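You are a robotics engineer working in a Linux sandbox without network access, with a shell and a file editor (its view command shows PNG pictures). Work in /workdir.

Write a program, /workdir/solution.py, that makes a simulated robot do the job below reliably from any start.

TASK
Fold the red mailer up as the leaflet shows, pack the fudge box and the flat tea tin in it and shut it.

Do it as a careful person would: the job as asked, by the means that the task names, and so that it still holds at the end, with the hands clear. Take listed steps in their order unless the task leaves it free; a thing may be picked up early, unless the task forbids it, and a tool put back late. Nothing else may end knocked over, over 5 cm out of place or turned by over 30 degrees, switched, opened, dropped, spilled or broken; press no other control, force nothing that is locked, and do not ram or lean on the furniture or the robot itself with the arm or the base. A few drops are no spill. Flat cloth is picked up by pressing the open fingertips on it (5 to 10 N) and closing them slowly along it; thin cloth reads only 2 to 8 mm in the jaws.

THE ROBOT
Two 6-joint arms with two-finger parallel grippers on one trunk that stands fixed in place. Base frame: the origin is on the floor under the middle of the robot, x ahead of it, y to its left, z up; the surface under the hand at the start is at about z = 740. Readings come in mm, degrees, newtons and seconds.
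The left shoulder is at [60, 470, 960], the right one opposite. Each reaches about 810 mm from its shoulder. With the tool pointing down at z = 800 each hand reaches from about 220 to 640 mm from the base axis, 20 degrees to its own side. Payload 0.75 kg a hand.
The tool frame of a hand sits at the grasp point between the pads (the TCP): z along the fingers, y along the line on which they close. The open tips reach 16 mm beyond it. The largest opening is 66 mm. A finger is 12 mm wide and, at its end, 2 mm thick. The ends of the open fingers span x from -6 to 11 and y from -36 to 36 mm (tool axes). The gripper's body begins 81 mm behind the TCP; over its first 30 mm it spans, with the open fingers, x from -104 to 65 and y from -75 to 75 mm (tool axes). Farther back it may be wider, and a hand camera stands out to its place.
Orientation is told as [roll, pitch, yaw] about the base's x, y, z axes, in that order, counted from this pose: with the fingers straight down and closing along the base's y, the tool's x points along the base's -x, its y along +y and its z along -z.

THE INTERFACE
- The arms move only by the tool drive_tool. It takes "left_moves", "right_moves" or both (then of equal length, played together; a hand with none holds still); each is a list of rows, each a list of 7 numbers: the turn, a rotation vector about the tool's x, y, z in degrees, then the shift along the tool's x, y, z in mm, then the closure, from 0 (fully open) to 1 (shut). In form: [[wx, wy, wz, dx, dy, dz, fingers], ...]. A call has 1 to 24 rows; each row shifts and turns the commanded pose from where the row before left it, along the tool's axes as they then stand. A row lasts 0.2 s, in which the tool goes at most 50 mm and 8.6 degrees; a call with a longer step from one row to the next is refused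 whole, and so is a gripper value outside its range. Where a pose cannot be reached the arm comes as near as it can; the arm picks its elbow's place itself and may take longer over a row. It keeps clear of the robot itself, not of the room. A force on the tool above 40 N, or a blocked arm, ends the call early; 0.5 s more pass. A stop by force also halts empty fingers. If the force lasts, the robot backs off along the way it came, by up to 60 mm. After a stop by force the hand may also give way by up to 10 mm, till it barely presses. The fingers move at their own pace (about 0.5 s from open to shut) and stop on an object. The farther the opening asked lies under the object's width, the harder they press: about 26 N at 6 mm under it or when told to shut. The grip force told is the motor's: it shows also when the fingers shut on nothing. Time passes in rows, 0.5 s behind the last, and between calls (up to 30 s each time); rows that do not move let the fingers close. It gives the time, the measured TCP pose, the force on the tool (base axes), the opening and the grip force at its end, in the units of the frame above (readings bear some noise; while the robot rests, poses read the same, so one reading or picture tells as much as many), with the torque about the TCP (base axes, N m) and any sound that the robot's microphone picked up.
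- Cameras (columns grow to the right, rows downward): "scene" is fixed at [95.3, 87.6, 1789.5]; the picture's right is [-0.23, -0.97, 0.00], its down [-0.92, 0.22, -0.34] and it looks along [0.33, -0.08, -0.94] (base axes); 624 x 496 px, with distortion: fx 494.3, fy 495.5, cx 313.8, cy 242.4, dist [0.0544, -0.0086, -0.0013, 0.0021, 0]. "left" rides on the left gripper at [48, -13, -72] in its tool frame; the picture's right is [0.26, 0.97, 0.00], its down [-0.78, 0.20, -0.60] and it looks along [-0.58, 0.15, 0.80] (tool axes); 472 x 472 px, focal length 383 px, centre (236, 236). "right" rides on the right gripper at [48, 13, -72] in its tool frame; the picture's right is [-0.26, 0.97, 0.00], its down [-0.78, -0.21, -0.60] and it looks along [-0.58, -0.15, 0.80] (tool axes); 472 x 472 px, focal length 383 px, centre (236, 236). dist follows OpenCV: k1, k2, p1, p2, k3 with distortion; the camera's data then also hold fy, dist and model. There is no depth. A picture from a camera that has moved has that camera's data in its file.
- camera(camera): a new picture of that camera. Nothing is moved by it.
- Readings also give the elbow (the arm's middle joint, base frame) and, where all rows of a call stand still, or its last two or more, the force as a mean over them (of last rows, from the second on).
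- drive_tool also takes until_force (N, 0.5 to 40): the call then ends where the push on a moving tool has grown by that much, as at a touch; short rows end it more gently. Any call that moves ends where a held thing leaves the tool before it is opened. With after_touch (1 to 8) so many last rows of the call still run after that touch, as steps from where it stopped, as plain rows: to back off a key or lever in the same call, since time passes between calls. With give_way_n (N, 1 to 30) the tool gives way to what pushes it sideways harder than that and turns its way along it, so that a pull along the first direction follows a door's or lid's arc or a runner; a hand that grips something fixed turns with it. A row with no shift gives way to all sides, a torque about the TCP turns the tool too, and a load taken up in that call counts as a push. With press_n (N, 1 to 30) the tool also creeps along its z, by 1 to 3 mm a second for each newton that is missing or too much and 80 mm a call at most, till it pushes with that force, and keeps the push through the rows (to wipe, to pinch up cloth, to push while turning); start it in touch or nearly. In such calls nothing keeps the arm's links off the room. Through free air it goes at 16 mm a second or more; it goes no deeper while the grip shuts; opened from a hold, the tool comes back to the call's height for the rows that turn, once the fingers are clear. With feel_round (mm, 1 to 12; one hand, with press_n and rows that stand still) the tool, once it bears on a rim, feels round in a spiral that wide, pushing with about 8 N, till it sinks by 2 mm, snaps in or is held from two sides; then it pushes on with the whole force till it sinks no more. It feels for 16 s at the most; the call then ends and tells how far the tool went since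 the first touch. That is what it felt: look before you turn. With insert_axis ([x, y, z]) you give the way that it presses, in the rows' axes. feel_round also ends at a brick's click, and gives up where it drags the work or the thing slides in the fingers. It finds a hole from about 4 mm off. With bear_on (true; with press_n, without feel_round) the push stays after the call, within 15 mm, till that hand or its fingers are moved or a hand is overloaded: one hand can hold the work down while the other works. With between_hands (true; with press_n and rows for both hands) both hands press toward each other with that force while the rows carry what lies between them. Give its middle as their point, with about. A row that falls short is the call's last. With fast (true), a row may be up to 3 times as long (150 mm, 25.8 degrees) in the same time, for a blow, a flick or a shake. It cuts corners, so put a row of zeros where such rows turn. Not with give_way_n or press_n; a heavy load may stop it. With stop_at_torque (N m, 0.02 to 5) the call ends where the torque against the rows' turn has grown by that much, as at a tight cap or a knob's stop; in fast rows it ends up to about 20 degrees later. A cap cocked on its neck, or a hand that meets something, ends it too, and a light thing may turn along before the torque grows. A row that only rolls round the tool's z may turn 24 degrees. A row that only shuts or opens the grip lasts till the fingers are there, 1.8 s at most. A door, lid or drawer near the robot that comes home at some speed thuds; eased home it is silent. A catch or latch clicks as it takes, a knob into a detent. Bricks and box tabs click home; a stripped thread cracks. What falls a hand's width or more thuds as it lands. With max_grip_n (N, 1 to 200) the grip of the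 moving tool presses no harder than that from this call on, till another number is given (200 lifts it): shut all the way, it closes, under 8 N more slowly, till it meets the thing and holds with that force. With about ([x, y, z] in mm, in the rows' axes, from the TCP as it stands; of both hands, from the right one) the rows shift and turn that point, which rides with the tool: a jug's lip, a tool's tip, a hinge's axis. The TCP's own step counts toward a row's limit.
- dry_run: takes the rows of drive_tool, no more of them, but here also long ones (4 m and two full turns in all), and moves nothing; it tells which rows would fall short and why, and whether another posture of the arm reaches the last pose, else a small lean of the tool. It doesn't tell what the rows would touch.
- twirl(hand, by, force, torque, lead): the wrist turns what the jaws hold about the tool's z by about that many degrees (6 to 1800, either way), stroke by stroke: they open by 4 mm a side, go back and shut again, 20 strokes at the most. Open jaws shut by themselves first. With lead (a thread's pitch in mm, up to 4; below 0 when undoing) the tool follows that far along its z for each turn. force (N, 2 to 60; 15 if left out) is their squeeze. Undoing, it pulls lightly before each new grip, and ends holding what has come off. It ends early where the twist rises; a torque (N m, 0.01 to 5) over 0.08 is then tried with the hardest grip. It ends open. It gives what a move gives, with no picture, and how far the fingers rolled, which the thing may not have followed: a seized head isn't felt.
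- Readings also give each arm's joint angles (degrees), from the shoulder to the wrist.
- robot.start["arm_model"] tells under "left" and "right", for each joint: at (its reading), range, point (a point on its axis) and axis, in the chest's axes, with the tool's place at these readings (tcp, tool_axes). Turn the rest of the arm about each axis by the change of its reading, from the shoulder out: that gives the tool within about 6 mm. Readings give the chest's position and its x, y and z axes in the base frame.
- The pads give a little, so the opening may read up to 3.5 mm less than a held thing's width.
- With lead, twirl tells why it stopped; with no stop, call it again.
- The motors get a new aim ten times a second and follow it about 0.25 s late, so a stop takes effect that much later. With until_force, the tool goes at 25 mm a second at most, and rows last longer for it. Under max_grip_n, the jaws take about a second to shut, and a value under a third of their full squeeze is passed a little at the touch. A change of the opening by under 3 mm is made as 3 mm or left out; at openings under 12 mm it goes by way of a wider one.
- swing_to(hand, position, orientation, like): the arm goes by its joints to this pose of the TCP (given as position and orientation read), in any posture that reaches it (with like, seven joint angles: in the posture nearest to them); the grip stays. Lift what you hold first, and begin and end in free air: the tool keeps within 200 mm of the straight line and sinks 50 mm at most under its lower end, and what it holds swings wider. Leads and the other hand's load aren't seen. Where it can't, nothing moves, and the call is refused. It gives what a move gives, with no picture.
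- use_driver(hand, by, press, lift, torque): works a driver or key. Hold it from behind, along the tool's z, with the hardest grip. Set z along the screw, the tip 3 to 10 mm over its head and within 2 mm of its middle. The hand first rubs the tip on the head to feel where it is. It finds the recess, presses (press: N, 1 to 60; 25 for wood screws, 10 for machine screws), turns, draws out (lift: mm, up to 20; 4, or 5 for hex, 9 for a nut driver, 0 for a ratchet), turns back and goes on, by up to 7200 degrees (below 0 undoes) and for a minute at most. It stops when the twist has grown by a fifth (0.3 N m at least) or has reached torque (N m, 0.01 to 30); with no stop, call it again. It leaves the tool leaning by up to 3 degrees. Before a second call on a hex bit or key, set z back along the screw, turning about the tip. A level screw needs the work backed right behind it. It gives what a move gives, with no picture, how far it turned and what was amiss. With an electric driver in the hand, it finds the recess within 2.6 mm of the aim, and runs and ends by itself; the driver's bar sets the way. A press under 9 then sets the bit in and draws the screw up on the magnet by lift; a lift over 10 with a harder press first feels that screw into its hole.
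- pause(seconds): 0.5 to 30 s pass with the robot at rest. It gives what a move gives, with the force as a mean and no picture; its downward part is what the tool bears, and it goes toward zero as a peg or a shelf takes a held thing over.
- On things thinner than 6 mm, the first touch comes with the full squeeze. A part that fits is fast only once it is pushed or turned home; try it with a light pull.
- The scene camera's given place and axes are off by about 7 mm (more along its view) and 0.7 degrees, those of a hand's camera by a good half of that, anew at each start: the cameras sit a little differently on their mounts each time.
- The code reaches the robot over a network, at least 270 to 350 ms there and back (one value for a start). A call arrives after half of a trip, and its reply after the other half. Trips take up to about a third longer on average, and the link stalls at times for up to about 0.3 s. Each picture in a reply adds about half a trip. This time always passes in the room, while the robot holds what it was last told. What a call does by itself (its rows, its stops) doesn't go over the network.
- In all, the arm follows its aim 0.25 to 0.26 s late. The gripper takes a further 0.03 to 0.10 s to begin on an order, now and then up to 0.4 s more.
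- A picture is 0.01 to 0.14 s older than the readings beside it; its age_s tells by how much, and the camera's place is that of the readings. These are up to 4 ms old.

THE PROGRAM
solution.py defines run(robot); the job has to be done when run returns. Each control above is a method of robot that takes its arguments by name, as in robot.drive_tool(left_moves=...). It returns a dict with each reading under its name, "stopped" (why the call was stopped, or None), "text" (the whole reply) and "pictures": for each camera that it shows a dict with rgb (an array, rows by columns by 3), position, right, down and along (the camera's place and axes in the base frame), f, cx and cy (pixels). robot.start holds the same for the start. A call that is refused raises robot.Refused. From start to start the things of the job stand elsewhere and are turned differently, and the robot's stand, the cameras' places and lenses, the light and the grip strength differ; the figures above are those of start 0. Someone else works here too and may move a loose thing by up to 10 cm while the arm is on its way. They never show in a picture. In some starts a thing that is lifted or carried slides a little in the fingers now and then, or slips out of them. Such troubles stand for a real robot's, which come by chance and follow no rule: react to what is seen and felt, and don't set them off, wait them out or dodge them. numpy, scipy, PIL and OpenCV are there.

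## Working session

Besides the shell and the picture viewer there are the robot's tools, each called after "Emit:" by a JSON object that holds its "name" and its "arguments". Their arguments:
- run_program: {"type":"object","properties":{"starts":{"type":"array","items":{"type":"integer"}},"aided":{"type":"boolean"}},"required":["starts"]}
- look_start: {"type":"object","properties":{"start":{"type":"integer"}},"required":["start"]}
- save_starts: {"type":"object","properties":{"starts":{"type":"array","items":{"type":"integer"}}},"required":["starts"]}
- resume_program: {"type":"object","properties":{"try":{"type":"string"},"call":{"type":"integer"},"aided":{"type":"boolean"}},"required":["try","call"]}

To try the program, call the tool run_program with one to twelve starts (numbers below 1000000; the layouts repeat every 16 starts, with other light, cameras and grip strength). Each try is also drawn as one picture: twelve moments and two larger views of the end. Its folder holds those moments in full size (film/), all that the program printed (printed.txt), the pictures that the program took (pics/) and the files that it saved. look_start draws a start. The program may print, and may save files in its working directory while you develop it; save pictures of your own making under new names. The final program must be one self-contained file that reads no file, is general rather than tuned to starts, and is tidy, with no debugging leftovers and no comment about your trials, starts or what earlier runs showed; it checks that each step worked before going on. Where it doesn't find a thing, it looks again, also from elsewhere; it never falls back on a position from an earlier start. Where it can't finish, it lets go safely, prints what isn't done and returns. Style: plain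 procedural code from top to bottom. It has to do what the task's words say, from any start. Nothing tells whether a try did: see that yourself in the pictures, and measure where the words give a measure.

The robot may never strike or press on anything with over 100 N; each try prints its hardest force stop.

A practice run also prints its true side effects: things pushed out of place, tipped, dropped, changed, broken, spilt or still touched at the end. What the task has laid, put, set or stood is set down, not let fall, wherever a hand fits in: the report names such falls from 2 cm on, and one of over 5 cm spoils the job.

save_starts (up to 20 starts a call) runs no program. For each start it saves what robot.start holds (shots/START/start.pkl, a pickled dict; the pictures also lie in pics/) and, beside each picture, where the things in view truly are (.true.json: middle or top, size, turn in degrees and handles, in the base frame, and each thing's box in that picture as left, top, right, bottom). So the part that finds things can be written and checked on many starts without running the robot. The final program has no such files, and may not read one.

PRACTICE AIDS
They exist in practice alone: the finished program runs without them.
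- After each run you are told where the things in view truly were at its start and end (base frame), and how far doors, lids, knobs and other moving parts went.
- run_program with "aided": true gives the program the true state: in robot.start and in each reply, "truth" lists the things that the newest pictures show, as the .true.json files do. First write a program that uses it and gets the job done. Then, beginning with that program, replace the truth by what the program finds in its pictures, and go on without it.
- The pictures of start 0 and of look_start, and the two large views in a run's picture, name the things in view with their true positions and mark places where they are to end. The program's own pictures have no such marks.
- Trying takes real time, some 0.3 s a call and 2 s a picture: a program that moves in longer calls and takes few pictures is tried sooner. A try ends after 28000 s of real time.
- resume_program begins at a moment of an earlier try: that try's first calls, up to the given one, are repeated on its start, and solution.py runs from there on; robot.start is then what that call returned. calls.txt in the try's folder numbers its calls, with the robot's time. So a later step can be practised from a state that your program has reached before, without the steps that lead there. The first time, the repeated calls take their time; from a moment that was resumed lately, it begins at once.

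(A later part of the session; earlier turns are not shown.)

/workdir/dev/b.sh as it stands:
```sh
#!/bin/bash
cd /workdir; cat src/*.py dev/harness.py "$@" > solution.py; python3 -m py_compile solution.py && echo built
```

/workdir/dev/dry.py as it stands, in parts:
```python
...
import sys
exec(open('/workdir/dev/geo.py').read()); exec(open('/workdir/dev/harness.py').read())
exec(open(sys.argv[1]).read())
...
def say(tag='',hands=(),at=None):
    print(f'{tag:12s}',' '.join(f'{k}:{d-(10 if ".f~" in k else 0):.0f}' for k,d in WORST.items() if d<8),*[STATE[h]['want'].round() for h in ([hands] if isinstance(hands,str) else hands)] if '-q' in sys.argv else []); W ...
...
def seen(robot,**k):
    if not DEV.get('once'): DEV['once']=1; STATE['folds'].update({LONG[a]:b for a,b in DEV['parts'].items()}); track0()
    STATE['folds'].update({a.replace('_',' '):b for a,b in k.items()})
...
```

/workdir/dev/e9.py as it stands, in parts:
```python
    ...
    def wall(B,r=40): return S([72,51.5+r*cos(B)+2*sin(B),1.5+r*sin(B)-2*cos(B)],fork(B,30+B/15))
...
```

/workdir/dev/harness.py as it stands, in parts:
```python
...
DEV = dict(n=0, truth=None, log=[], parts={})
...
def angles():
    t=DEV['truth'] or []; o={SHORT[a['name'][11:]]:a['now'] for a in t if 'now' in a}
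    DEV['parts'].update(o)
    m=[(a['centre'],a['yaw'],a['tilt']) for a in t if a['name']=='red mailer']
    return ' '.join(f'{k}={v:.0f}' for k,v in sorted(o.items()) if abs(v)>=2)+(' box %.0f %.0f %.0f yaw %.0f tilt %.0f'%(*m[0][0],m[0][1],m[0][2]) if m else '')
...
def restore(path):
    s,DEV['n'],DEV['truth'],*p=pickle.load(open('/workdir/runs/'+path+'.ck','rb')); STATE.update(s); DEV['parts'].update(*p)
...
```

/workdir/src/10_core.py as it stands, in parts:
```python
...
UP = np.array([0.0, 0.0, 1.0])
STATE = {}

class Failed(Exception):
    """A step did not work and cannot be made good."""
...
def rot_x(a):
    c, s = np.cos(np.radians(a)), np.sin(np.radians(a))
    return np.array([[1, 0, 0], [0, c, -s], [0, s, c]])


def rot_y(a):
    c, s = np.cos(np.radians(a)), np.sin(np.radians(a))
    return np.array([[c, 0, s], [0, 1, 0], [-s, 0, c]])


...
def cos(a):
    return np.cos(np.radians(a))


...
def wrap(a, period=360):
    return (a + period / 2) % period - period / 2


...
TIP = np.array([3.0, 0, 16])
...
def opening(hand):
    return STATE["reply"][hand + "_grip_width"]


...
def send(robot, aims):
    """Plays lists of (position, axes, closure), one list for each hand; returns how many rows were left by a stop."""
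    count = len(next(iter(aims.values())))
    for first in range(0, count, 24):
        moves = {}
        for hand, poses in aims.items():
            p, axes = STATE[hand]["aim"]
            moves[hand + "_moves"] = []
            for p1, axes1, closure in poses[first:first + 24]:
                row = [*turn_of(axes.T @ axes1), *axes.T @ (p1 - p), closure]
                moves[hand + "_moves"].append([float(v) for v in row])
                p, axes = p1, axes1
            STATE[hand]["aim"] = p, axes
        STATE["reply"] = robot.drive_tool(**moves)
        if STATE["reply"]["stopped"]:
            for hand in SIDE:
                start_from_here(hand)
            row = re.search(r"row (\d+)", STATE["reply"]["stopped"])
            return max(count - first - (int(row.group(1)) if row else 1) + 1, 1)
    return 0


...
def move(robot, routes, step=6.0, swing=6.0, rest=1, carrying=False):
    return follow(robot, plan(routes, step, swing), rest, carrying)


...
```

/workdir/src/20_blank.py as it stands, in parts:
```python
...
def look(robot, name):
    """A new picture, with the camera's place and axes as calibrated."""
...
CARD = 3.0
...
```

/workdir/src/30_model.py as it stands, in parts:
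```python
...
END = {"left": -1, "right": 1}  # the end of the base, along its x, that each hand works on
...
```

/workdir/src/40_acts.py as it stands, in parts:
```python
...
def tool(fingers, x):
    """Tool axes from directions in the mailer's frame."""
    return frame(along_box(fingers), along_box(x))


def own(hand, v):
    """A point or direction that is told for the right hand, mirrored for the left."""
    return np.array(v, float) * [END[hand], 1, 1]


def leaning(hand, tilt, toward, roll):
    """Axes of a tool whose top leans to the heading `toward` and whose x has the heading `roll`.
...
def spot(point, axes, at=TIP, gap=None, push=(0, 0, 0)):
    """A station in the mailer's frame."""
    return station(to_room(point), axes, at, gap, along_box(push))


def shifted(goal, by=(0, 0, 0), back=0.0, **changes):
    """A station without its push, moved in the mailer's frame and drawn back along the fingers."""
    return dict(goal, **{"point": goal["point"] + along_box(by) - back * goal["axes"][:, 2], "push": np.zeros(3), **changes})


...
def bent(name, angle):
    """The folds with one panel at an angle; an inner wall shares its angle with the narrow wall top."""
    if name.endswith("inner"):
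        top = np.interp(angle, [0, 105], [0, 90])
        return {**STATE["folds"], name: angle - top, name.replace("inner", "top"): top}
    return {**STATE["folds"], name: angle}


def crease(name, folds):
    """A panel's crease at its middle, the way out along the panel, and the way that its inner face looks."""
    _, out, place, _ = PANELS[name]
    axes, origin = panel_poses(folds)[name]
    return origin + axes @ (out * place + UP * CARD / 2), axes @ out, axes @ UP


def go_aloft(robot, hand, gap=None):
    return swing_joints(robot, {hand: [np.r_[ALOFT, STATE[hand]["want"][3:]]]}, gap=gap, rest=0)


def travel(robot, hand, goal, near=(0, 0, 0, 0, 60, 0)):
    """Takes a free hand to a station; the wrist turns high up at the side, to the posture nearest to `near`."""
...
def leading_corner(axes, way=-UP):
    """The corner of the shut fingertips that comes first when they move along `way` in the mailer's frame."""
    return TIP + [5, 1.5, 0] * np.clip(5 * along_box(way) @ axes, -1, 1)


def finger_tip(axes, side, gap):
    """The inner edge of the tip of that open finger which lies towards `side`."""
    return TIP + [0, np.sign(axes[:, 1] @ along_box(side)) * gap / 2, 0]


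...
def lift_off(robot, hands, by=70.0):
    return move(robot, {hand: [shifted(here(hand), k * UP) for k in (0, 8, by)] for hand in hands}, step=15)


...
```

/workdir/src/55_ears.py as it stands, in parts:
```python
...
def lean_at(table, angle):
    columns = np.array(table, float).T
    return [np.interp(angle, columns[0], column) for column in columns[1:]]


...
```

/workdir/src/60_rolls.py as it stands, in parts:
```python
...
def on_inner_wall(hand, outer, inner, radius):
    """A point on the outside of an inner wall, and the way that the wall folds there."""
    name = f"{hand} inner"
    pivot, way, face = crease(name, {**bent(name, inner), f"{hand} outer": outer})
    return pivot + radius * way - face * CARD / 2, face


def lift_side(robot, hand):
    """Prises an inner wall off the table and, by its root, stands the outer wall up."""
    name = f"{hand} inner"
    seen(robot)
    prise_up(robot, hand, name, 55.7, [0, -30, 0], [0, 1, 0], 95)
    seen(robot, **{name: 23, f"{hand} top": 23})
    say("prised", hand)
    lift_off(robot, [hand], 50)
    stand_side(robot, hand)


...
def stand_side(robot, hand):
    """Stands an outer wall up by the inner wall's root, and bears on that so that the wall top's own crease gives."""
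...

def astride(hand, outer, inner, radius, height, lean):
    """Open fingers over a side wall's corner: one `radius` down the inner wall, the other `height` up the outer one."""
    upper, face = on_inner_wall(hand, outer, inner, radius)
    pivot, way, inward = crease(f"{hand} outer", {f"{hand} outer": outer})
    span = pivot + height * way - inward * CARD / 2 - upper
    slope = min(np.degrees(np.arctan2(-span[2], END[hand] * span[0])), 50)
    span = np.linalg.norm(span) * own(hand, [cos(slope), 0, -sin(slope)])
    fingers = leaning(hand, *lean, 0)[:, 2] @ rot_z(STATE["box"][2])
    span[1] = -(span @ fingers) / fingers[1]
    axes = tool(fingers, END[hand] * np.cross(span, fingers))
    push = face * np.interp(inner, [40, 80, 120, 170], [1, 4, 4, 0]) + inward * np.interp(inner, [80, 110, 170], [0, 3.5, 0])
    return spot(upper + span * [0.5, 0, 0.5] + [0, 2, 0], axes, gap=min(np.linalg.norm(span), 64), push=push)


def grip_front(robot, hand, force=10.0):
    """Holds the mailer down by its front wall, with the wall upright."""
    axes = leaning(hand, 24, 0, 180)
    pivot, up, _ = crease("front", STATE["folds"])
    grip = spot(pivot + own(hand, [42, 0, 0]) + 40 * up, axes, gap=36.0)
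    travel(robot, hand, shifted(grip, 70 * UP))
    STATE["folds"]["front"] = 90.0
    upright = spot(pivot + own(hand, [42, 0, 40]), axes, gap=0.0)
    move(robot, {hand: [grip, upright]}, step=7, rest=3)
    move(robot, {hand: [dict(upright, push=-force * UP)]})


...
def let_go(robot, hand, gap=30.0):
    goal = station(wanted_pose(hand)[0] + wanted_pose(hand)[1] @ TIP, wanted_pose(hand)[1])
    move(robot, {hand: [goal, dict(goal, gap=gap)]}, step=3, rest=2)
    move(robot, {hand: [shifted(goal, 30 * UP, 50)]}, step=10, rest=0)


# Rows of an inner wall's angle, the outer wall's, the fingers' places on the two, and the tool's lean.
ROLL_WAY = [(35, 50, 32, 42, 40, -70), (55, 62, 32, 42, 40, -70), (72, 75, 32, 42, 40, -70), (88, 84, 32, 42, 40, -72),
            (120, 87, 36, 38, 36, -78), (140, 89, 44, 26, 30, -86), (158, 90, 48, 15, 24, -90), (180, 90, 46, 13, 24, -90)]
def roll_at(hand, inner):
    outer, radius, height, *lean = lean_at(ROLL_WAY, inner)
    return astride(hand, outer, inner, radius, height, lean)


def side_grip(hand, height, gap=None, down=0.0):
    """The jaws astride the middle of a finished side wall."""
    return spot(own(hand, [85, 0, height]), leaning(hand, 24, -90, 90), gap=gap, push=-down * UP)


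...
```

```bash
cd /workdir; head -8 runs/032_start13/printed.txt | cut -c1-200
```

```text
[235] under l:[-162.6   -7.6   13.3] e[-2.1 -0.2 -1.8] F[-2. -2.  1.] | B=89 F=90 Lbe=85 Lin=51 Lout=8 Ltop=8 Rbe=89 Rin=85 Rout=90 Rtop=94 box 377 -9 742 yaw -91 tilt 0
[236] lift 0 l:[-142.3  -10.    48.6] e[-0.4 -0.   0.3] F[-2. -0. -2.] | B=89 F=90 Lbe=85 Lin=45 Lout=35 Ltop=8 Rbe=89 Rin=85 Rout=90 Rtop=94 box 377 -9 742 yaw -91 tilt 0
[237] lift 1 l:[-115.8   -9.5   68.9] e[1.1 0.5 2.2] F[-3.  0. -1.] | B=89 F=90 Lbe=86 Lin=45 Lout=61 Ltop=8 Rbe=89 Rin=85 Rout=90 Rtop=94 box 377 -9 742 yaw -91 tilt 0
[238] lift 2 l:[-103.5  -11.1   68.9] e[ 1.4 -1.1 -0.1] F[-3.  1.  1.] | B=89 F=90 Lbe=88 Lin=50 Lout=73 Ltop=9 Rbe=89 Rin=85 Rout=90 Rtop=94 box 377 -9 742 yaw -91 tilt 0
[239] lift 3 l:[-96.1 -10.1  67.3] e[ 1.3 -0.1 -0.5] F[-5.  2. 15.] | B=89 F=90 Lbe=89 Lin=46 Lout=82 Ltop=9 Rbe=89 Rin=85 Rout=90 Rtop=94 box 377 -9 741 yaw -91 tilt 0
[240] lift 4 l:[-88.2 -10.2  67.7] e[ 3.3 -0.2  4.3] F[-3.  2. 21.] | B=89 F=90 Lbe=89 Lin=45 Lout=88 Ltop=9 Rbe=89 Rin=85 Rout=90 Rtop=94 box 377 -9 741 yaw -91 tilt 0
[241] lift 5 l:[-83.  -10.1  66.4] e[ 5.  -0.1  7.5] F[-3.  2. 25.] | B=89 F=90 Lbe=90 Lin=45 Lout=90 Ltop=27 Rbe=89 Rin=85 Rout=90 Rtop=94 box 377 -9 741 yaw -91 tilt 0
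[242] out l:[-202.   -12.5   84.1] e[ 0.4 -0.4 -0.9] F[ 2.  2. -2.] | B=89 F=90 Lin=37 Lout=49 Ltop=13 Rbe=89 Rin=85 Rout=90 Rtop=94 box 377 -9 741 yaw -91 tilt 0
```

```bash
cd /workdir; python3 - <<'E'
s=open('src/60_rolls.py').read()
old=s[s.index('    stand_side(robot, hand)\n'):s.index('def astride(')]
new='''    axes, route = leaning(hand, 50, -5, 45), []
    for outer, inner in zip(np.linspace(8, 83, 10), np.linspace(46, 52, 10)):
        point, face = on_inner_wall(hand, outer, inner, 12)
        route.append(spot(point + [0, -10, 0], axes, leading_corner(axes, face), 0.0, face * outer / 30))
    travel(robot, hand, shifted(route[0], own(hand, [60, 0, 30]), 30), [0, 0, 0, -90, -50, -40])
    move(robot, {hand: [shifted(route[0], own(hand, [50, 0, -4])), shifted(route[0])] + route[1:]}, step=7)
    say("lifted", hand)
    STATE["folds"].update({f"{hand} outer": 42, name: 20, f"{hand} top": 20})
    move(robot, {hand: [shifted(goal) for goal in route[:2:-1]] + [shifted(route[3], back=70)]}, step=10)
    say("out", hand)


'''
s=s.replace(old,new)
old=s[s.index('def side_grip('):]
new='''def pinch_side(robot, hand):
    """Pinches an inner wall down against the outer one and lets go again."""
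    start, end = roll_at(hand, 35), roll_at(hand, 180)
    travel(robot, hand, shifted(start, own(hand, [25, 0, 20]), 40))
    move(robot, {hand: [shifted(start, own(hand, [15, 0, 0])), start]}, step=8, rest=0)
    say("at", hand)
    for a0, a1 in ((35, 85), (85, 140), (140, 180)):
        move(robot, {hand: [roll_at(hand, a) for a in np.linspace(a0, a1, 8)[1:]]}, step=5)
        STATE["folds"] = {**bent(f"{hand} inner", a1), f"{hand} outer": lean_at(ROLL_WAY, a1)[0]}
        say(f"roll {a1:.0f} gap {opening(hand)}/{STATE[hand]['gap']:.0f}", hand)
    move(robot, {hand: [dict(end, gap=0.0)]}, step=2, rest=3)
    say(f"shut {opening(hand)}", hand)
    move(robot, {hand: [dict(end, gap=26.0), shifted(end, [0, -8, 72], gap=26.0)]}, step=8, rest=0)


def across_top(hand, point, push=(0, 0, 0)):
    """The edge of the shut fingertips lying across a side wall's top."""
    axes = leaning(hand, 20, -90, 180)
    return spot(point, axes, leading_corner(axes), 0.0, push)


def press_top(robot, hand):
    """Presses on a side wall's top; True if its tab clicks into the base."""
    top = across_top(hand, own(hand, [83, 0, 62]))
    move(robot, {hand: [shifted(top, 24 * UP), shifted(top, 10 * UP)]}, step=8, swing=8, rest=0)
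    say("above", hand)
    STATE["clicks"] = 0
    move(robot, {hand: [top, dict(top, push=-8 * UP)]}, step=4, rest=2)
    say("pressed", hand)
    move(robot, {hand: [shifted(top), shifted(top, 30 * UP)]}, step=8)
    return STATE["clicks"] > 0


def crease_top(robot, hand):
    """Stands a sprung side wall up by the root of its inner wall and bears on it until the wall top is folded square."""
    name, folds, route = f"{hand} inner", dict(STATE["folds"]), []
    for outer in np.linspace(folds[f"{hand} outer"], 87, 6):
        folds[f"{hand} outer"] = outer
        (pivot, way, face), (_, up, inward) = crease(name, folds), crease(f"{hand} outer", folds)
        route.append(across_top(hand, pivot + 7 * way - face * CARD / 2 + own(hand, [5, 0, 0]), 2 * inward - 4 * up))
    move(robot, {hand: [shifted(route[0], own(hand, [8, 0, 30])), shifted(route[0], own(hand, [3, 0, 5]))]}, step=8, rest=0)
    say("over", hand)
    for goal in route:
        move(robot, {hand: [goal]}, step=4)
        say("arc", hand)
    for x, z, force in ((84, 66, 10), (82, 63, 16), (81, 61.5, 18)):
        move(robot, {hand: [across_top(hand, own(hand, [x, 0, z]), own(hand, [-2, 0, -force]))]}, step=4)
        say(f"bear {force}", hand)
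    back = [shifted(goal, 4 * UP) for goal in route[::-1]]
    move(robot, {hand: back + [shifted(back[-1], 40 * UP)]}, step=8)
    say("off", hand)


def roll_in(robot, hand):
    for _ in range(3):
        seen(robot)
        pinch_side(robot, hand)
        if press_top(robot, hand):
            return
        seen(robot)
        crease_top(robot, hand)
    raise Failed(f"the {hand} tab does not go into its slot")
'''
s=s.replace(old,new)
open('src/60_rolls.py','w').write(s)
s=open('src/10_core.py').read()
s=s.replace('''        STATE["reply"] = robot.drive_tool(**moves)
''','''        STATE["reply"] = robot.drive_tool(**moves)
        STATE["clicks"] += "click" in str(STATE["reply"].get("heard"))
''').replace("STATE = {}",'STATE = {"clicks": 0}')
open('src/10_core.py','w').write(s)
E
cat > dev/e21.py <<'E'
def main(robot):
    restore('032_start13/255'); seen(robot)
    lift_off(robot,['left'],12)
    print(press_top(robot,'left')); seen(robot)
    crease_top(robot,'left')
    pinch_side(robot,'left'); print(press_top(robot,'left')); say('rolled','left')
    lift_off(robot,['left'],60); go_aloft(robot,'left'); let_go(robot,'right'); go_aloft(robot,'right')
    look(robot,'scene'); seen(robot); say('done')
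E
python3 dev/dry.py dev/e21.py -q | head -19; dev/b.sh dev/e21.py
```

```text
builtTraceback (most recent call last):
  File "/workdir/dev/dry.py", line 49, in <module>
    main(Fake()); say('end')
    ~~~~^^^^^^^^
  File "<string>", line 4, in main
  File "<string>", line 1109, in press_top
  File "<string>", line 328, in move
  File "<string>", line 321, in plan
Failed: the left arm cannot reach [376.  77. 826.]
```

```bash
cd /workdir; sed -i 's/axes = leaning(hand, 20, -90, 180)/axes = leaning(hand, 20, -90, 0)/' src/60_rolls.py; python3 dev/dry.py dev/e21.py -q | head -19; dev/b.sh dev/e21.py
```

```text
above        hands:-6 [ 59.  33.  90. -23.  49. -17.]
pressed      l.f~left inner:-4 hands:-9 [ 59.  34.  91. -23.  47. -16.]
False
over         l.f~left inner:-4 hands:-9 [ 56.  28. 101. -25.  42. -17.]
arc           [ 56.  29. 100. -25.  42. -16.]
arc           [ 56.  30.  99. -25.  43. -16.]
arc           [ 57.  30.  97. -24.  44. -17.]
arc          hands:7 [ 57.  31.  95. -24.  45. -17.]
arc          l.f~left inner:-2 hands:1 [ 58.  32.  93. -24.  46. -17.]
arc          l.f~left inner:-2 hands:-5 [ 58.  33.  91. -23.  47. -17.]
bear 10      l.f~left inner:-2 hands:-7 [ 59.  33.  91. -23.  48. -17.]
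bear 16      l.f~left inner:-4 hands:-9 [ 59.  34.  90. -23.  48. -16.]
bear 18      l.f~left inner:-4 hands:-9 [ 59.  34.  90. -23.  47. -16.]
off          l.f~left inner:-3 hands:-9 [ 56.  24.  99. -23.  48. -20.]
at            [ 57.  22. 124. -88.  23.  12.]
roll 85 gap 50.95597847636564/51 l.f~left top:-3 l.f~left inner:-8 [ 63.  31. 108. -71.  29. -17.]
roll 140 gap 37.48083522375444/37 l.f~left outer:-5 l.f~left top:-5 l.f~left inner:-11 [ 63.  38.  96. -44.  38. -87.]
roll 180 gap 9.579205097367558/10 l.f~left inner:-9 [  60.   39.   95.  -34.   39. -102.]
shut 2.0     l.f~left front ear:-4 l.f~left back ear:-3 l.f~left outer:-5 l.f~left top:-5 l.f~left inner:-5 [  60.   39.   95.  -34.   39. -102.]
built
```

```bash
cd /workdir; python3 - <<'E'
s=open('src/60_rolls.py').read()
s=s.replace('''    axes = leaning(hand, 20, -90, 0)
    return spot(point, axes, leading_corner(axes), 0.0, push)''','''    return spot(point, leaning(hand, 16, -100, 138), gap=0.0, push=push)''').replace("own(hand, [5, 0, 0]), 2 * inward","own(hand, [4.5, 0, 0]), 2 * inward")
open('src/60_rolls.py','w').write(s)
E
python3 dev/dry.py dev/e21.py -q | head -14; dev/b.sh dev/e21.py
```

```text
above         [  58.   34.   87.  -18.   54. -160.]
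pressed      l.f~left inner:-4 [  58.   35.   87.  -19.   53. -159.]
False
over         l.f~left inner:-4 [  55.   30.   98.  -20.   48. -160.]
arc           [  55.   30.   97.  -20.   47. -160.]
arc           [  56.   31.   95.  -20.   49. -160.]
arc           [  56.   32.   94.  -19.   50. -160.]
arc           [  57.   32.   92.  -19.   51. -160.]
arc          l.f~left inner:-2 [  57.   33.   90.  -19.   52. -160.]
arc          l.f~left inner:-3 [  58.   35.   88.  -19.   53. -159.]
bear 10      l.f~left inner:-3 [  58.   35.   87.  -19.   53. -159.]
bear 16      l.f~left inner:-4 [  58.   35.   87.  -19.   53. -159.]
bear 18      l.f~left inner:-4 [  58.   36.   87.  -19.   53. -159.]
off          l.f~left inner:-4 [  55.   26.   95.  -18.   54. -163.]
built
```

Emit:
{"name": "resume_program", "arguments": {"try": "032_start13", "call": 255, "aided": true}}

```text
start 13: the program ran to its end; ended at 794 s after 33 calls; force stops 0; side effects: none; picture: runs/033_start13/film.png
truly, at the start (base frame, mm): red mailer middle [330.0, -1.0, 741.0], turned -79.0 degrees; fudge box middle [269.0, 352.0, 748.0], turned 148.0 degrees; red mailer inside top [334.0, 0.0, 743.0], turned -79.0 degrees; flat tea tin middle [351.0, -321.0, 748.0], turned 112.0 degrees; red mailer left back ear middle [387.0, 120.0, 741.0], turned to 0.0 degrees (shut 90.0, open 0.0); red mailer left lid wing middle [468.0, 126.0, 741.0], turned to 0.0 degrees (shut 90.0, open 0.0); red mailer left inner wall middle [295.0, 177.0, 741.0], turned to -0.0 degrees (shut 90.0, open 0.0); red mailer right outer wall middle [353.0, -116.0, 741.0], turned to -0.0 degrees (shut 90.0, open 0.0); red mailer left wall top middle [301.0, 146.0, 741.0], turned to -0.0 degrees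 (shut 90.0, open 0.0); red mailer right wall top middle [360.0, -148.0, 741.0], turned to -0.0 degrees (shut 90.0, open 0.0); red mailer right front ear middle [274.0, -122.0, 741.0], turned to -0.0 degrees (shut 90.0, open 0.0); red mailer right inner wall middle [366.0, -179.0, 741.0], turned to -0.0 degrees (shut 90.0, open 0.0); red mailer left outer wall middle [308.0, 114.0, 741.0], turned to -0.0 degrees (shut 90.0, open 0.0); red mailer right back ear middle [429.0, -91.0, 741.0], turned to 0.0 degrees (shut 90.0, open 0.0); red mailer front wall middle [252.0, -17.0, 741.0], turned to 0.0 degrees (shut 90.0, open 0.0); red mailer back wall middle [410.0, 15.0, 741.0], turned to -0.0 degrees (shut 90.0, open 0.0)
truly, at the end (base frame, mm): red mailer middle [377.0, -10.0, 741.0], turned -91.0 degrees; fudge box middle [269.0, 352.0, 748.0], turned 148.0 degrees; red mailer inside top [381.0, -10.0, 743.0], turned -91.0 degrees; flat tea tin middle [351.0, -321.0, 748.0], turned 112.0 degrees; red mailer right lid wing middle [428.0, -108.0, 850.0], turned to 0.9 degrees (shut 90.0, open 0.0); red mailer tuck flap middle [431.0, -10.0, 925.0], turned to 0.0 degrees (shut 90.0, open 0.0); red mailer right wall top middle [376.0, -95.0, 799.0], turned to 93.9 degrees (shut 90.0, open 0.0); red mailer lid middle [430.0, -10.0, 849.0], turned to 0.2 degrees (shut 90.0, open 0.0); red mailer left lid wing middle [431.0, 88.0, 850.0], turned to 0.1 degrees (shut 90.0, open 0.0); red mailer right outer wall middle [376.0, -98.0, 771.0], turned to 89.5 degrees (shut 90.0, open 0.0); red mailer right inner wall middle [376.0, -91.0, 771.0], turned to 85.4 degrees (shut 90.0, open 0.0); red mailer left inner wall middle [378.0, 93.0, 804.0], turned to 73.1 degrees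 (shut 90.0, open 0.0); red mailer back wall middle [429.0, -10.0, 771.0], turned to 89.2 degrees (shut 90.0, open 0.0); red mailer left outer wall middle [378.0, 98.0, 763.0], turned to 48.6 degrees (shut 90.0, open 0.0); red mailer left back ear middle [408.0, 77.0, 769.0], turned to 85.3 degrees (shut 90.0, open 0.0); red mailer left front ear middle [349.0, 77.0, 769.0], turned to 86.9 degrees (shut 90.0, open 0.0)
truly, parts that move: red mailer left back ear turns from 90 (shut) to 0 (open) degrees: 0 at the start, 0 to 90.2 on the way, 85.3 at the end; red mailer left lid wing turns from 90 (shut) to 0 (open) degrees: 0 at the start, 0 to 0.1 on the way, 0.1 at the end; red mailer left inner wall turns from 90 (shut) to 0 (open) degrees: -0 at the start, -0 to 134.1 on the way, 73.1 at the end; red mailer right outer wall turns from 90 (shut) to 0 (open) degrees: -0 at the start, -0 to 89.5 on the way, 89.5 at the end; red mailer left wall top turns from 90 (shut) to 0 (open) degrees: -0 at the start, -0 to -0 on the way, -0 at the end; red mailer right wall top turns from 90 (shut) to 0 (open) degrees: -0 at the start, -0 to 94.1 on the way, 93.9 at the end; red mailer right front ear turns from 90 (shut) to 0 (open) degrees: -0 at the start, -0 to -0 on the way, -0 at the end; red mailer right inner wall turns from 90 (shut) to 0 (open) degrees: -0 at the start, -0 to 85.4 on the way, 85.4 at the end
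n=85 Rtop=94 box 376 -9 741 yaw -90 tilt 0
[264] arc l:[-101.3   -2.4   63.9] e[ 1.5 -2.4 -1.7] F[-5. -2.  3.] | B=89 F=90 Lbe=87 Lfe=88 Lin=80 Lout=68 Rin=85 Rtop=94 box 376 -9 741 yaw -90 tilt 0
[265] arc l:[-91.9  -2.2  65.3] e[ 2.3 -2.2 -1.1] F[-5. -1.  3.] | B=89 F=90 Lbe=88 Lfe=88 Lin=80 Lout=76 Rin=85 Rtop=94 box 376 -9 741 yaw -90 tilt 0
[266] arc l:[-83.8  -2.6  65.7] e[ 1.8 -2.6 -0.4] F[-4. -2.  6.] | B=89 F=90 Lbe=89 Lfe=89 Lin=80 Lout=83 Rin=85 Rtop=94 box 376 -9 741 yaw -90 tilt 0
[267] bear 10 l:[-84.1  -2.1  63.9] e[-0.1 -2.1 -2.1] F[-1. -0. 13.] | B=89 F=90 Lbe=89 Lfe=89 Lin=81 Lout=82 Rin=85 Rtop=94 box 376 -9 741 yaw -90 tilt 0
[268] bear 16 l:[-81.7  -2.4  62.6] e[ 0.3 -2.4 -0.4] F[-1.  1. 19.] | B=89 F=90 Lbe=89 Lfe=89 Lin=78 Lout=83 Rin=85 Rtop=94 box 376 -9 741 yaw -90 tilt 0
[269] bear 18 l:[-80.7  -2.3  62.2] e[ 0.3 -2.3  0.7] F[-2.  0. 22.] | B=89 F=90 Lbe=89 Lfe=89 Lin=78 Lout=83 Rin=85 Rtop=94 box 376 -9 741 yaw -90 tilt 0
[270] off l:[-129.    -0.6   99.2] e[-1.9 -0.6 -1.3] F[-0.  0. -2.] | B=89 F=90 Lbe=85 Lfe=87 Lin=73 Lout=50 Rin=85 Rtop=94 box 376 -9 741 yaw -90 tilt 0
[274] at l:[-147.4    0.4   62.6] e[ 0.9 -1.6 -1.2] F[-2. -1.  1.] | B=89 F=90 Lbe=85 Lfe=87 Lin=73 Lout=50 Rin=85 Rtop=94 box 376 -9 742 yaw -90 tilt 0
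[275] roll 85 gap 51.2/51 l:[-79.4  -1.3  49.9] e[-2.3 -3.3 -6.9] F[-4. -1.  2.] | B=89 F=90 Lbe=89 Lfe=89 Lin=76 Lout=83 Rin=85 Rtop=94 box 378 -10 742 yaw -91 tilt 0
[276] roll 140 gap 37.5/37 l:[-72.    0.8  25.4] e[-0.7 -1.2 -2.2] F[-1. -1.  2.] | B=89 F=90 Lbe=89 Lfe=89 Lin=108 Lout=87 Rin=85 Rtop=94 box 378 -10 742 yaw -91 tilt 0
[277] roll 180 gap 11.2/10 l:[-82.6   2.8  18.7] e[2.2 0.8 4.4] F[6. 3. 0.] | B=89 F=90 Lbe=90 Lfe=90 Lin=123 Lout=90 Rin=85 Rtop=94 box 378 -10 742 yaw -91 tilt 1
[278] shut 9.2 l:[-83.7   2.4  18.2] e[1.  0.4 4. ] F[ 5.  2. -2.] | B=89 F=90 Lbe=90 Lfe=90 Lin=121 Lout=90 Rin=85 Rtop=94 box 378 -10 742 yaw -91 tilt 0
[280] above l:[-84.3  -1.5  70.4] e[-1.3 -1.5 -1.6] F[-0. -1.  1.] | B=89 F=90 Lbe=86 Lfe=87 Lin=78 Lout=51 Rin=85 Rtop=94 box 377 -10 742 yaw -91 tilt 0
[281] pressed l:[-84.6  -0.7  60.2] e[-1.6 -0.7 -1.8] F[ 2. -1. 15.] | B=89 F=90 Lbe=85 Lfe=87 Lin=87 Lout=48 Rin=85 Rtop=94 box 377 -10 741 yaw -91 tilt 0
False
[282] rolled l:[-83.   -0.6  90.8] e[ 0.  -0.6 -1.2] F[ 0. -0. -1.] | B=89 F=90 Lbe=85 Lfe=87 Lin=73 Lout=49 Rin=85 Rtop=94 box 377 -10 741 yaw -91 tilt 0
[288] done | B=89 Lbe=85 Lfe=87 Lin=73 Lout=49 Rin=85 Rout=90 Rtop=94 box 377 -10 741 yaw -91 tilt 0
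```

```bash
cd /workdir; head -8 runs/033_start13/printed.txt | cut -c1-200; python3 - <<'E'
s=open('dev/harness.py').read()
s=s.replace('''    DEV['parts'].update(o)
''','''    for side,S in (('left','L'),('right','R')):
        w=[a for a in t if a['name'][11:]==side+' inner wall']
        if w and S+'top' not in o and S+'out' in o and w[0].get('handles'):
            w=w[0]; d=np.array(w['handles'][0])-w['pivot']; out=np.cross(UP,w['axis']); tot=np.degrees(np.arctan2(d[2],d@out))%360
            o[S+'top']=wrap(tot-o[S+'out']-o[S+'in'])
    DEV['parts'].update(o)
''')
open('dev/harness.py','w').write(s)
E
cat > /tmp/t.py <<'E'
exec(open('/workdir/dev/geo.py').read()); exec(open('/workdir/dev/harness.py').read())
for n in (257,258,259,260,261,262,263,264,265,266,267,268,269,270,275,276,277,278):
    try: restore(f'033_start13/{n}')
    except Exception: continue
    print(n,angles())
E
python3 /tmp/t.py
```

```text
[257] above l:[-84.8  -0.8  71.5] e[-1.8 -0.8 -0.5] F[0. 0. 2.] | B=89 F=90 Lbe=85 Lfe=87 Lin=80 Lout=49 Rin=85 Rtop=94 box 376 -9 742 yaw -90 tilt 0
[258] pressed l:[-85.1  -0.9  60.2] e[-2.1 -0.9 -1.8] F[ 2. -1. 15.] | B=89 F=90 Lbe=85 Lfe=87 Lin=90 Lout=47 Rin=85 Rtop=94 box 376 -9 741 yaw -90 tilt 0
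False
[260] over l:[-130.1   -0.8   60.8] e[-0.  -0.8 -0.7] F[-2. -1.  1.] | B=89 F=90 Lbe=85 Lfe=87 Lin=73 Lout=49 Rin=85 Rtop=94 box 376 -9 741 yaw -90 tilt 0
[261] arc l:[-122.    -1.4   56.7] e[ 5.  -1.4  0.2] F[-4. -2.  2.] | B=89 F=90 Lbe=85 Lfe=87 Lin=80 Lout=50 Rin=85 Rtop=94 box 376 -9 741 yaw -90 tilt 0
[262] arc l:[-115.6   -2.1   59.7] e[ 3.8 -2.1 -0.9] F[-3. -1.  0.] | B=89 F=90 Lbe=86 Lfe=87 Lin=80 Lout=55 Rin=85 Rtop=94 box 376 -9 741 yaw -90 tilt 0
[263] arc l:[-107.3   -2.2   61.9] e[ 4.  -2.2 -1.7] F[-4. -2.  3.] | B=89 F=90 Lbe=87 Lfe=87 Lin=80 Lout=62 Rin=85 Rtop=94 box 376 -9 741 yaw -90 tilt 0
[264] arc l:[-101.3   -2.4   63.9] e[ 1.5 -2.4 -1.7] F[-5. -2.  3.] | B=89 F=90 Lbe=87 Lfe=88 Lin=80 Lout=68 Rin=85 Rtop=94 box 376 -9 741 yaw -90 tilt 0
257 B=89 F=90 Lbe=85 Lfe=87 Lin=80 Lout=49 Ltop=29 Rin=85 Rtop=94 box 376 -9 742 yaw -90 tilt 0
258 B=89 F=90 Lbe=85 Lfe=87 Lin=90 Lout=47 Ltop=32 Rin=85 Rtop=94 box 376 -9 741 yaw -90 tilt 0
260 B=89 F=90 Lbe=85 Lfe=87 Lin=73 Lout=49 Ltop=29 Rin=85 Rtop=94 box 376 -9 741 yaw -90 tilt 0
261 B=89 F=90 Lbe=85 Lfe=87 Lin=80 Lout=50 Ltop=32 Rin=85 Rtop=94 box 376 -9 741 yaw -90 tilt 0
262 B=89 F=90 Lbe=86 Lfe=87 Lin=80 Lout=55 Ltop=32 Rin=85 Rtop=94 box 376 -9 741 yaw -90 tilt 0
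263 B=89 F=90 Lbe=87 Lfe=87 Lin=80 Lout=62 Ltop=35 Rin=85 Rtop=94 box 376 -9 741 yaw -90 tilt 0
264 B=89 F=90 Lbe=87 Lfe=88 Lin=80 Lout=68 Ltop=37 Rin=85 Rtop=94 box 376 -9 741 yaw -90 tilt 0
265 B=89 F=90 Lbe=88 Lfe=88 Lin=80 Lout=76 Ltop=38 Rin=85 Rtop=94 box 376 -9 741 yaw -90 tilt 0
266 B=89 F=90 Lbe=89 Lfe=89 Lin=80 Lout=83 Ltop=42 Rin=85 Rtop=94 box 376 -9 741 yaw -90 tilt 0
267 B=89 F=90 Lbe=89 Lfe=89 Lin=81 Lout=82 Ltop=48 Rin=85 Rtop=94 box 376 -9 741 yaw -90 tilt 0
268 B=89 F=90 Lbe=89 Lfe=89 Lin=78 Lout=83 Ltop=53 Rin=85 Rtop=94 box 376 -9 741 yaw -90 tilt 0
269 B=89 F=90 Lbe=89 Lfe=89 Lin=78 Lout=83 Ltop=55 Rin=85 Rtop=94 box 376 -9 741 yaw -90 tilt 0
270 B=89 F=90 Lbe=85 Lfe=87 Lin=73 Lout=50 Ltop=28 Rin=85 Rtop=94 box 376 -9 741 yaw -90 tilt 0
275 B=89 F=90 Lbe=89 Lfe=89 Lin=76 Lout=83 Ltop=29 Rin=85 Rtop=94 box 378 -10 742 yaw -91 tilt 0
276 B=89 F=90 Lbe=89 Lfe=89 Lin=108 Lout=87 Ltop=39 Rin=85 Rtop=94 box 378 -10 742 yaw -91 tilt 0
277 B=89 F=90 Lbe=90 Lfe=90 Lin=123 Lout=90 Ltop=54 Rin=85 Rtop=94 box 378 -10 742 yaw -91 tilt 1
278 B=89 F=90 Lbe=90 Lfe=90 Lin=121 Lout=90 Ltop=59 Rin=85 Rtop=94 box 378 -10 742 yaw -91 tilt 0
```

```bash
cd /workdir; python3 - <<'E'
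s=open('src/60_rolls.py').read()
old=s[s.index('def astride('):s.index('def grip_front(')]
s=s.replace(old,'')
old=s[s.index('# Rows of an inner wall'):]
new='''# The way of the inner fingertip over an inner wall. Columns: the angles of the outer wall, the wall top and the inner
# wall; the tip's distance from the inner wall's crease and its place along it; the tool's lean outward and to the
# front; the push inward and downward. Bearing close to the crease makes the narrow wall top take its share of the fold.
ROLL_WAY = np.array([(44, 20, 20, 32, -24, 27, -4, 0, 0),
                     (66, 24, 30, 32, -24, 27, -2, 2, 0),
                     (88, 25, 55, 32, -24, 27, 0, 3, 1),
                     (90, 20, 62, 16, -24, 27, 0, 3, 5),
                     (90, 15, 58, 6.5, -24, 27, 0, 3, 8),
                     (90, 30, 70, 6.5, -24, 26, 0, 4, 18),
                     (90, 60, 65, 7, -24, 22, 1, 4, 18),
                     (90, 85, 65, 9, -23, 17, 3, 3, 15),
                     (90, 88, 67, 22, -19, 11, 7, 3, 7),
                     (90, 90, 68, 48, -10, 3, 14, 2, 3),
                     (90, 90, 90, 46, -8, 0, 16, 0, 0)])


def astride(hand, outer, top, inner, radius, along, outward, frontward, inward, down):
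    """Open fingers over a side wall: one on the inner wall, the other where the upright outer wall stands."""
    name = f"{hand} inner"
    pivot, way, face = crease(name, {f"{hand} outer": outer, f"{hand} top": top, name: inner})
    point = pivot + radius * way - face * CARD / 2 + [0, along, 0]
    lean = rot_x(frontward) @ rot_y(END[hand] * outward)
    axes = tool(lean @ -UP, lean @ [0, 1, 0])
    gap = (89.5 - END[hand] * point[0]) / cos(outward) if outer > 89 else 44.0
    return spot(point, axes, finger_tip(axes, own(hand, [-1, 0, 0]), gap), gap, own(hand, [-inward, 0, -down]))


def pinch_side(robot, hand):
    """Pinches an inner wall down against the outer one and lets go again."""
    route = [astride(hand, *row) for a, b in zip(ROLL_WAY, ROLL_WAY[1:]) for row in np.linspace(a, b, 4)[1:]]
    route = [dict(goal, point=goal["point"] - goal["axes"] @ (goal["at"] - TIP), at=TIP) for goal in route]
    start = astride(hand, *ROLL_WAY[0])
    travel(robot, hand, shifted(start, own(hand, [25, 0, 15]), 40))
    move(robot, {hand: [shifted(start, own(hand, [15, 0, 0])), start]}, step=8, rest=0)
    say("at", hand)
    for k, row in enumerate(ROLL_WAY[1:]):
        move(robot, {hand: route[3 * k:3 * k + 3]}, step=5)
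        STATE["folds"].update(zip((f"{hand} outer", f"{hand} top", f"{hand} inner"), row))
        say(f"roll {k + 1} gap {opening(hand)}/{STATE[hand]['gap']:.0f}", hand, astride(hand, *row)["at"])
    end = route[-1]
    move(robot, {hand: [dict(end, gap=0.0)]}, step=2, rest=3)
    say(f"shut {opening(hand)}", hand)
    move(robot, {hand: [dict(end, gap=26.0), shifted(end, [0, 0, 64], gap=26.0)]}, step=8, rest=0)


def press_top(robot, hand):
    """Presses with the edge of the shut fingertips across a side wall's top, so that its tab goes home."""
    top = spot(own(hand, [83, 0, 62]), leaning(hand, 18, -95, 125), gap=0.0)
    move(robot, {hand: [shifted(top, 20 * UP), shifted(top, 10 * UP)]}, step=8, swing=8, rest=0)
    say("above", hand)
    move(robot, {hand: [top, dict(top, push=-8 * UP)]}, step=4, rest=2)
    say("pressed", hand)
    move(robot, {hand: [shifted(top), shifted(top, 30 * UP)]}, step=8)


def roll_in(robot, hand):
    STATE["clicks"] = 0
    for _ in range(3):
        seen(robot)
        pinch_side(robot, hand)
        press_top(robot, hand)
        if STATE["clicks"]:
            return
    raise Failed(f"the {hand} tab does not go into its slot")
'''
s=s.replace(old,new)
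open('src/60_rolls.py','w').write(s)
E
cat > dev/e21.py <<'E'
def main(robot):
    restore('031_start13/239'); seen(robot)
    pinch_side(robot,'left'); press_top(robot,'left'); say('rolled','left')
    lift_off(robot,['left'],60); go_aloft(robot,'left'); let_go(robot,'right'); go_aloft(robot,'right')
    look(robot,'scene'); seen(robot); say('done')
E
python3 dev/dry.py dev/e21.py -q | head -16; dev/b.sh dev/e21.py
```

```text
builtTraceback (most recent call last):
  File "/workdir/dev/dry.py", line 49, in <module>
    main(Fake()); say('end')
    ~~~~^^^^^^^^
  File "<string>", line 3, in main
  File "<string>", line 1093, in pinch_side
  File "<string>", line 783, in travel
Failed: the left arm cannot reach [355. 174. 870.]
```

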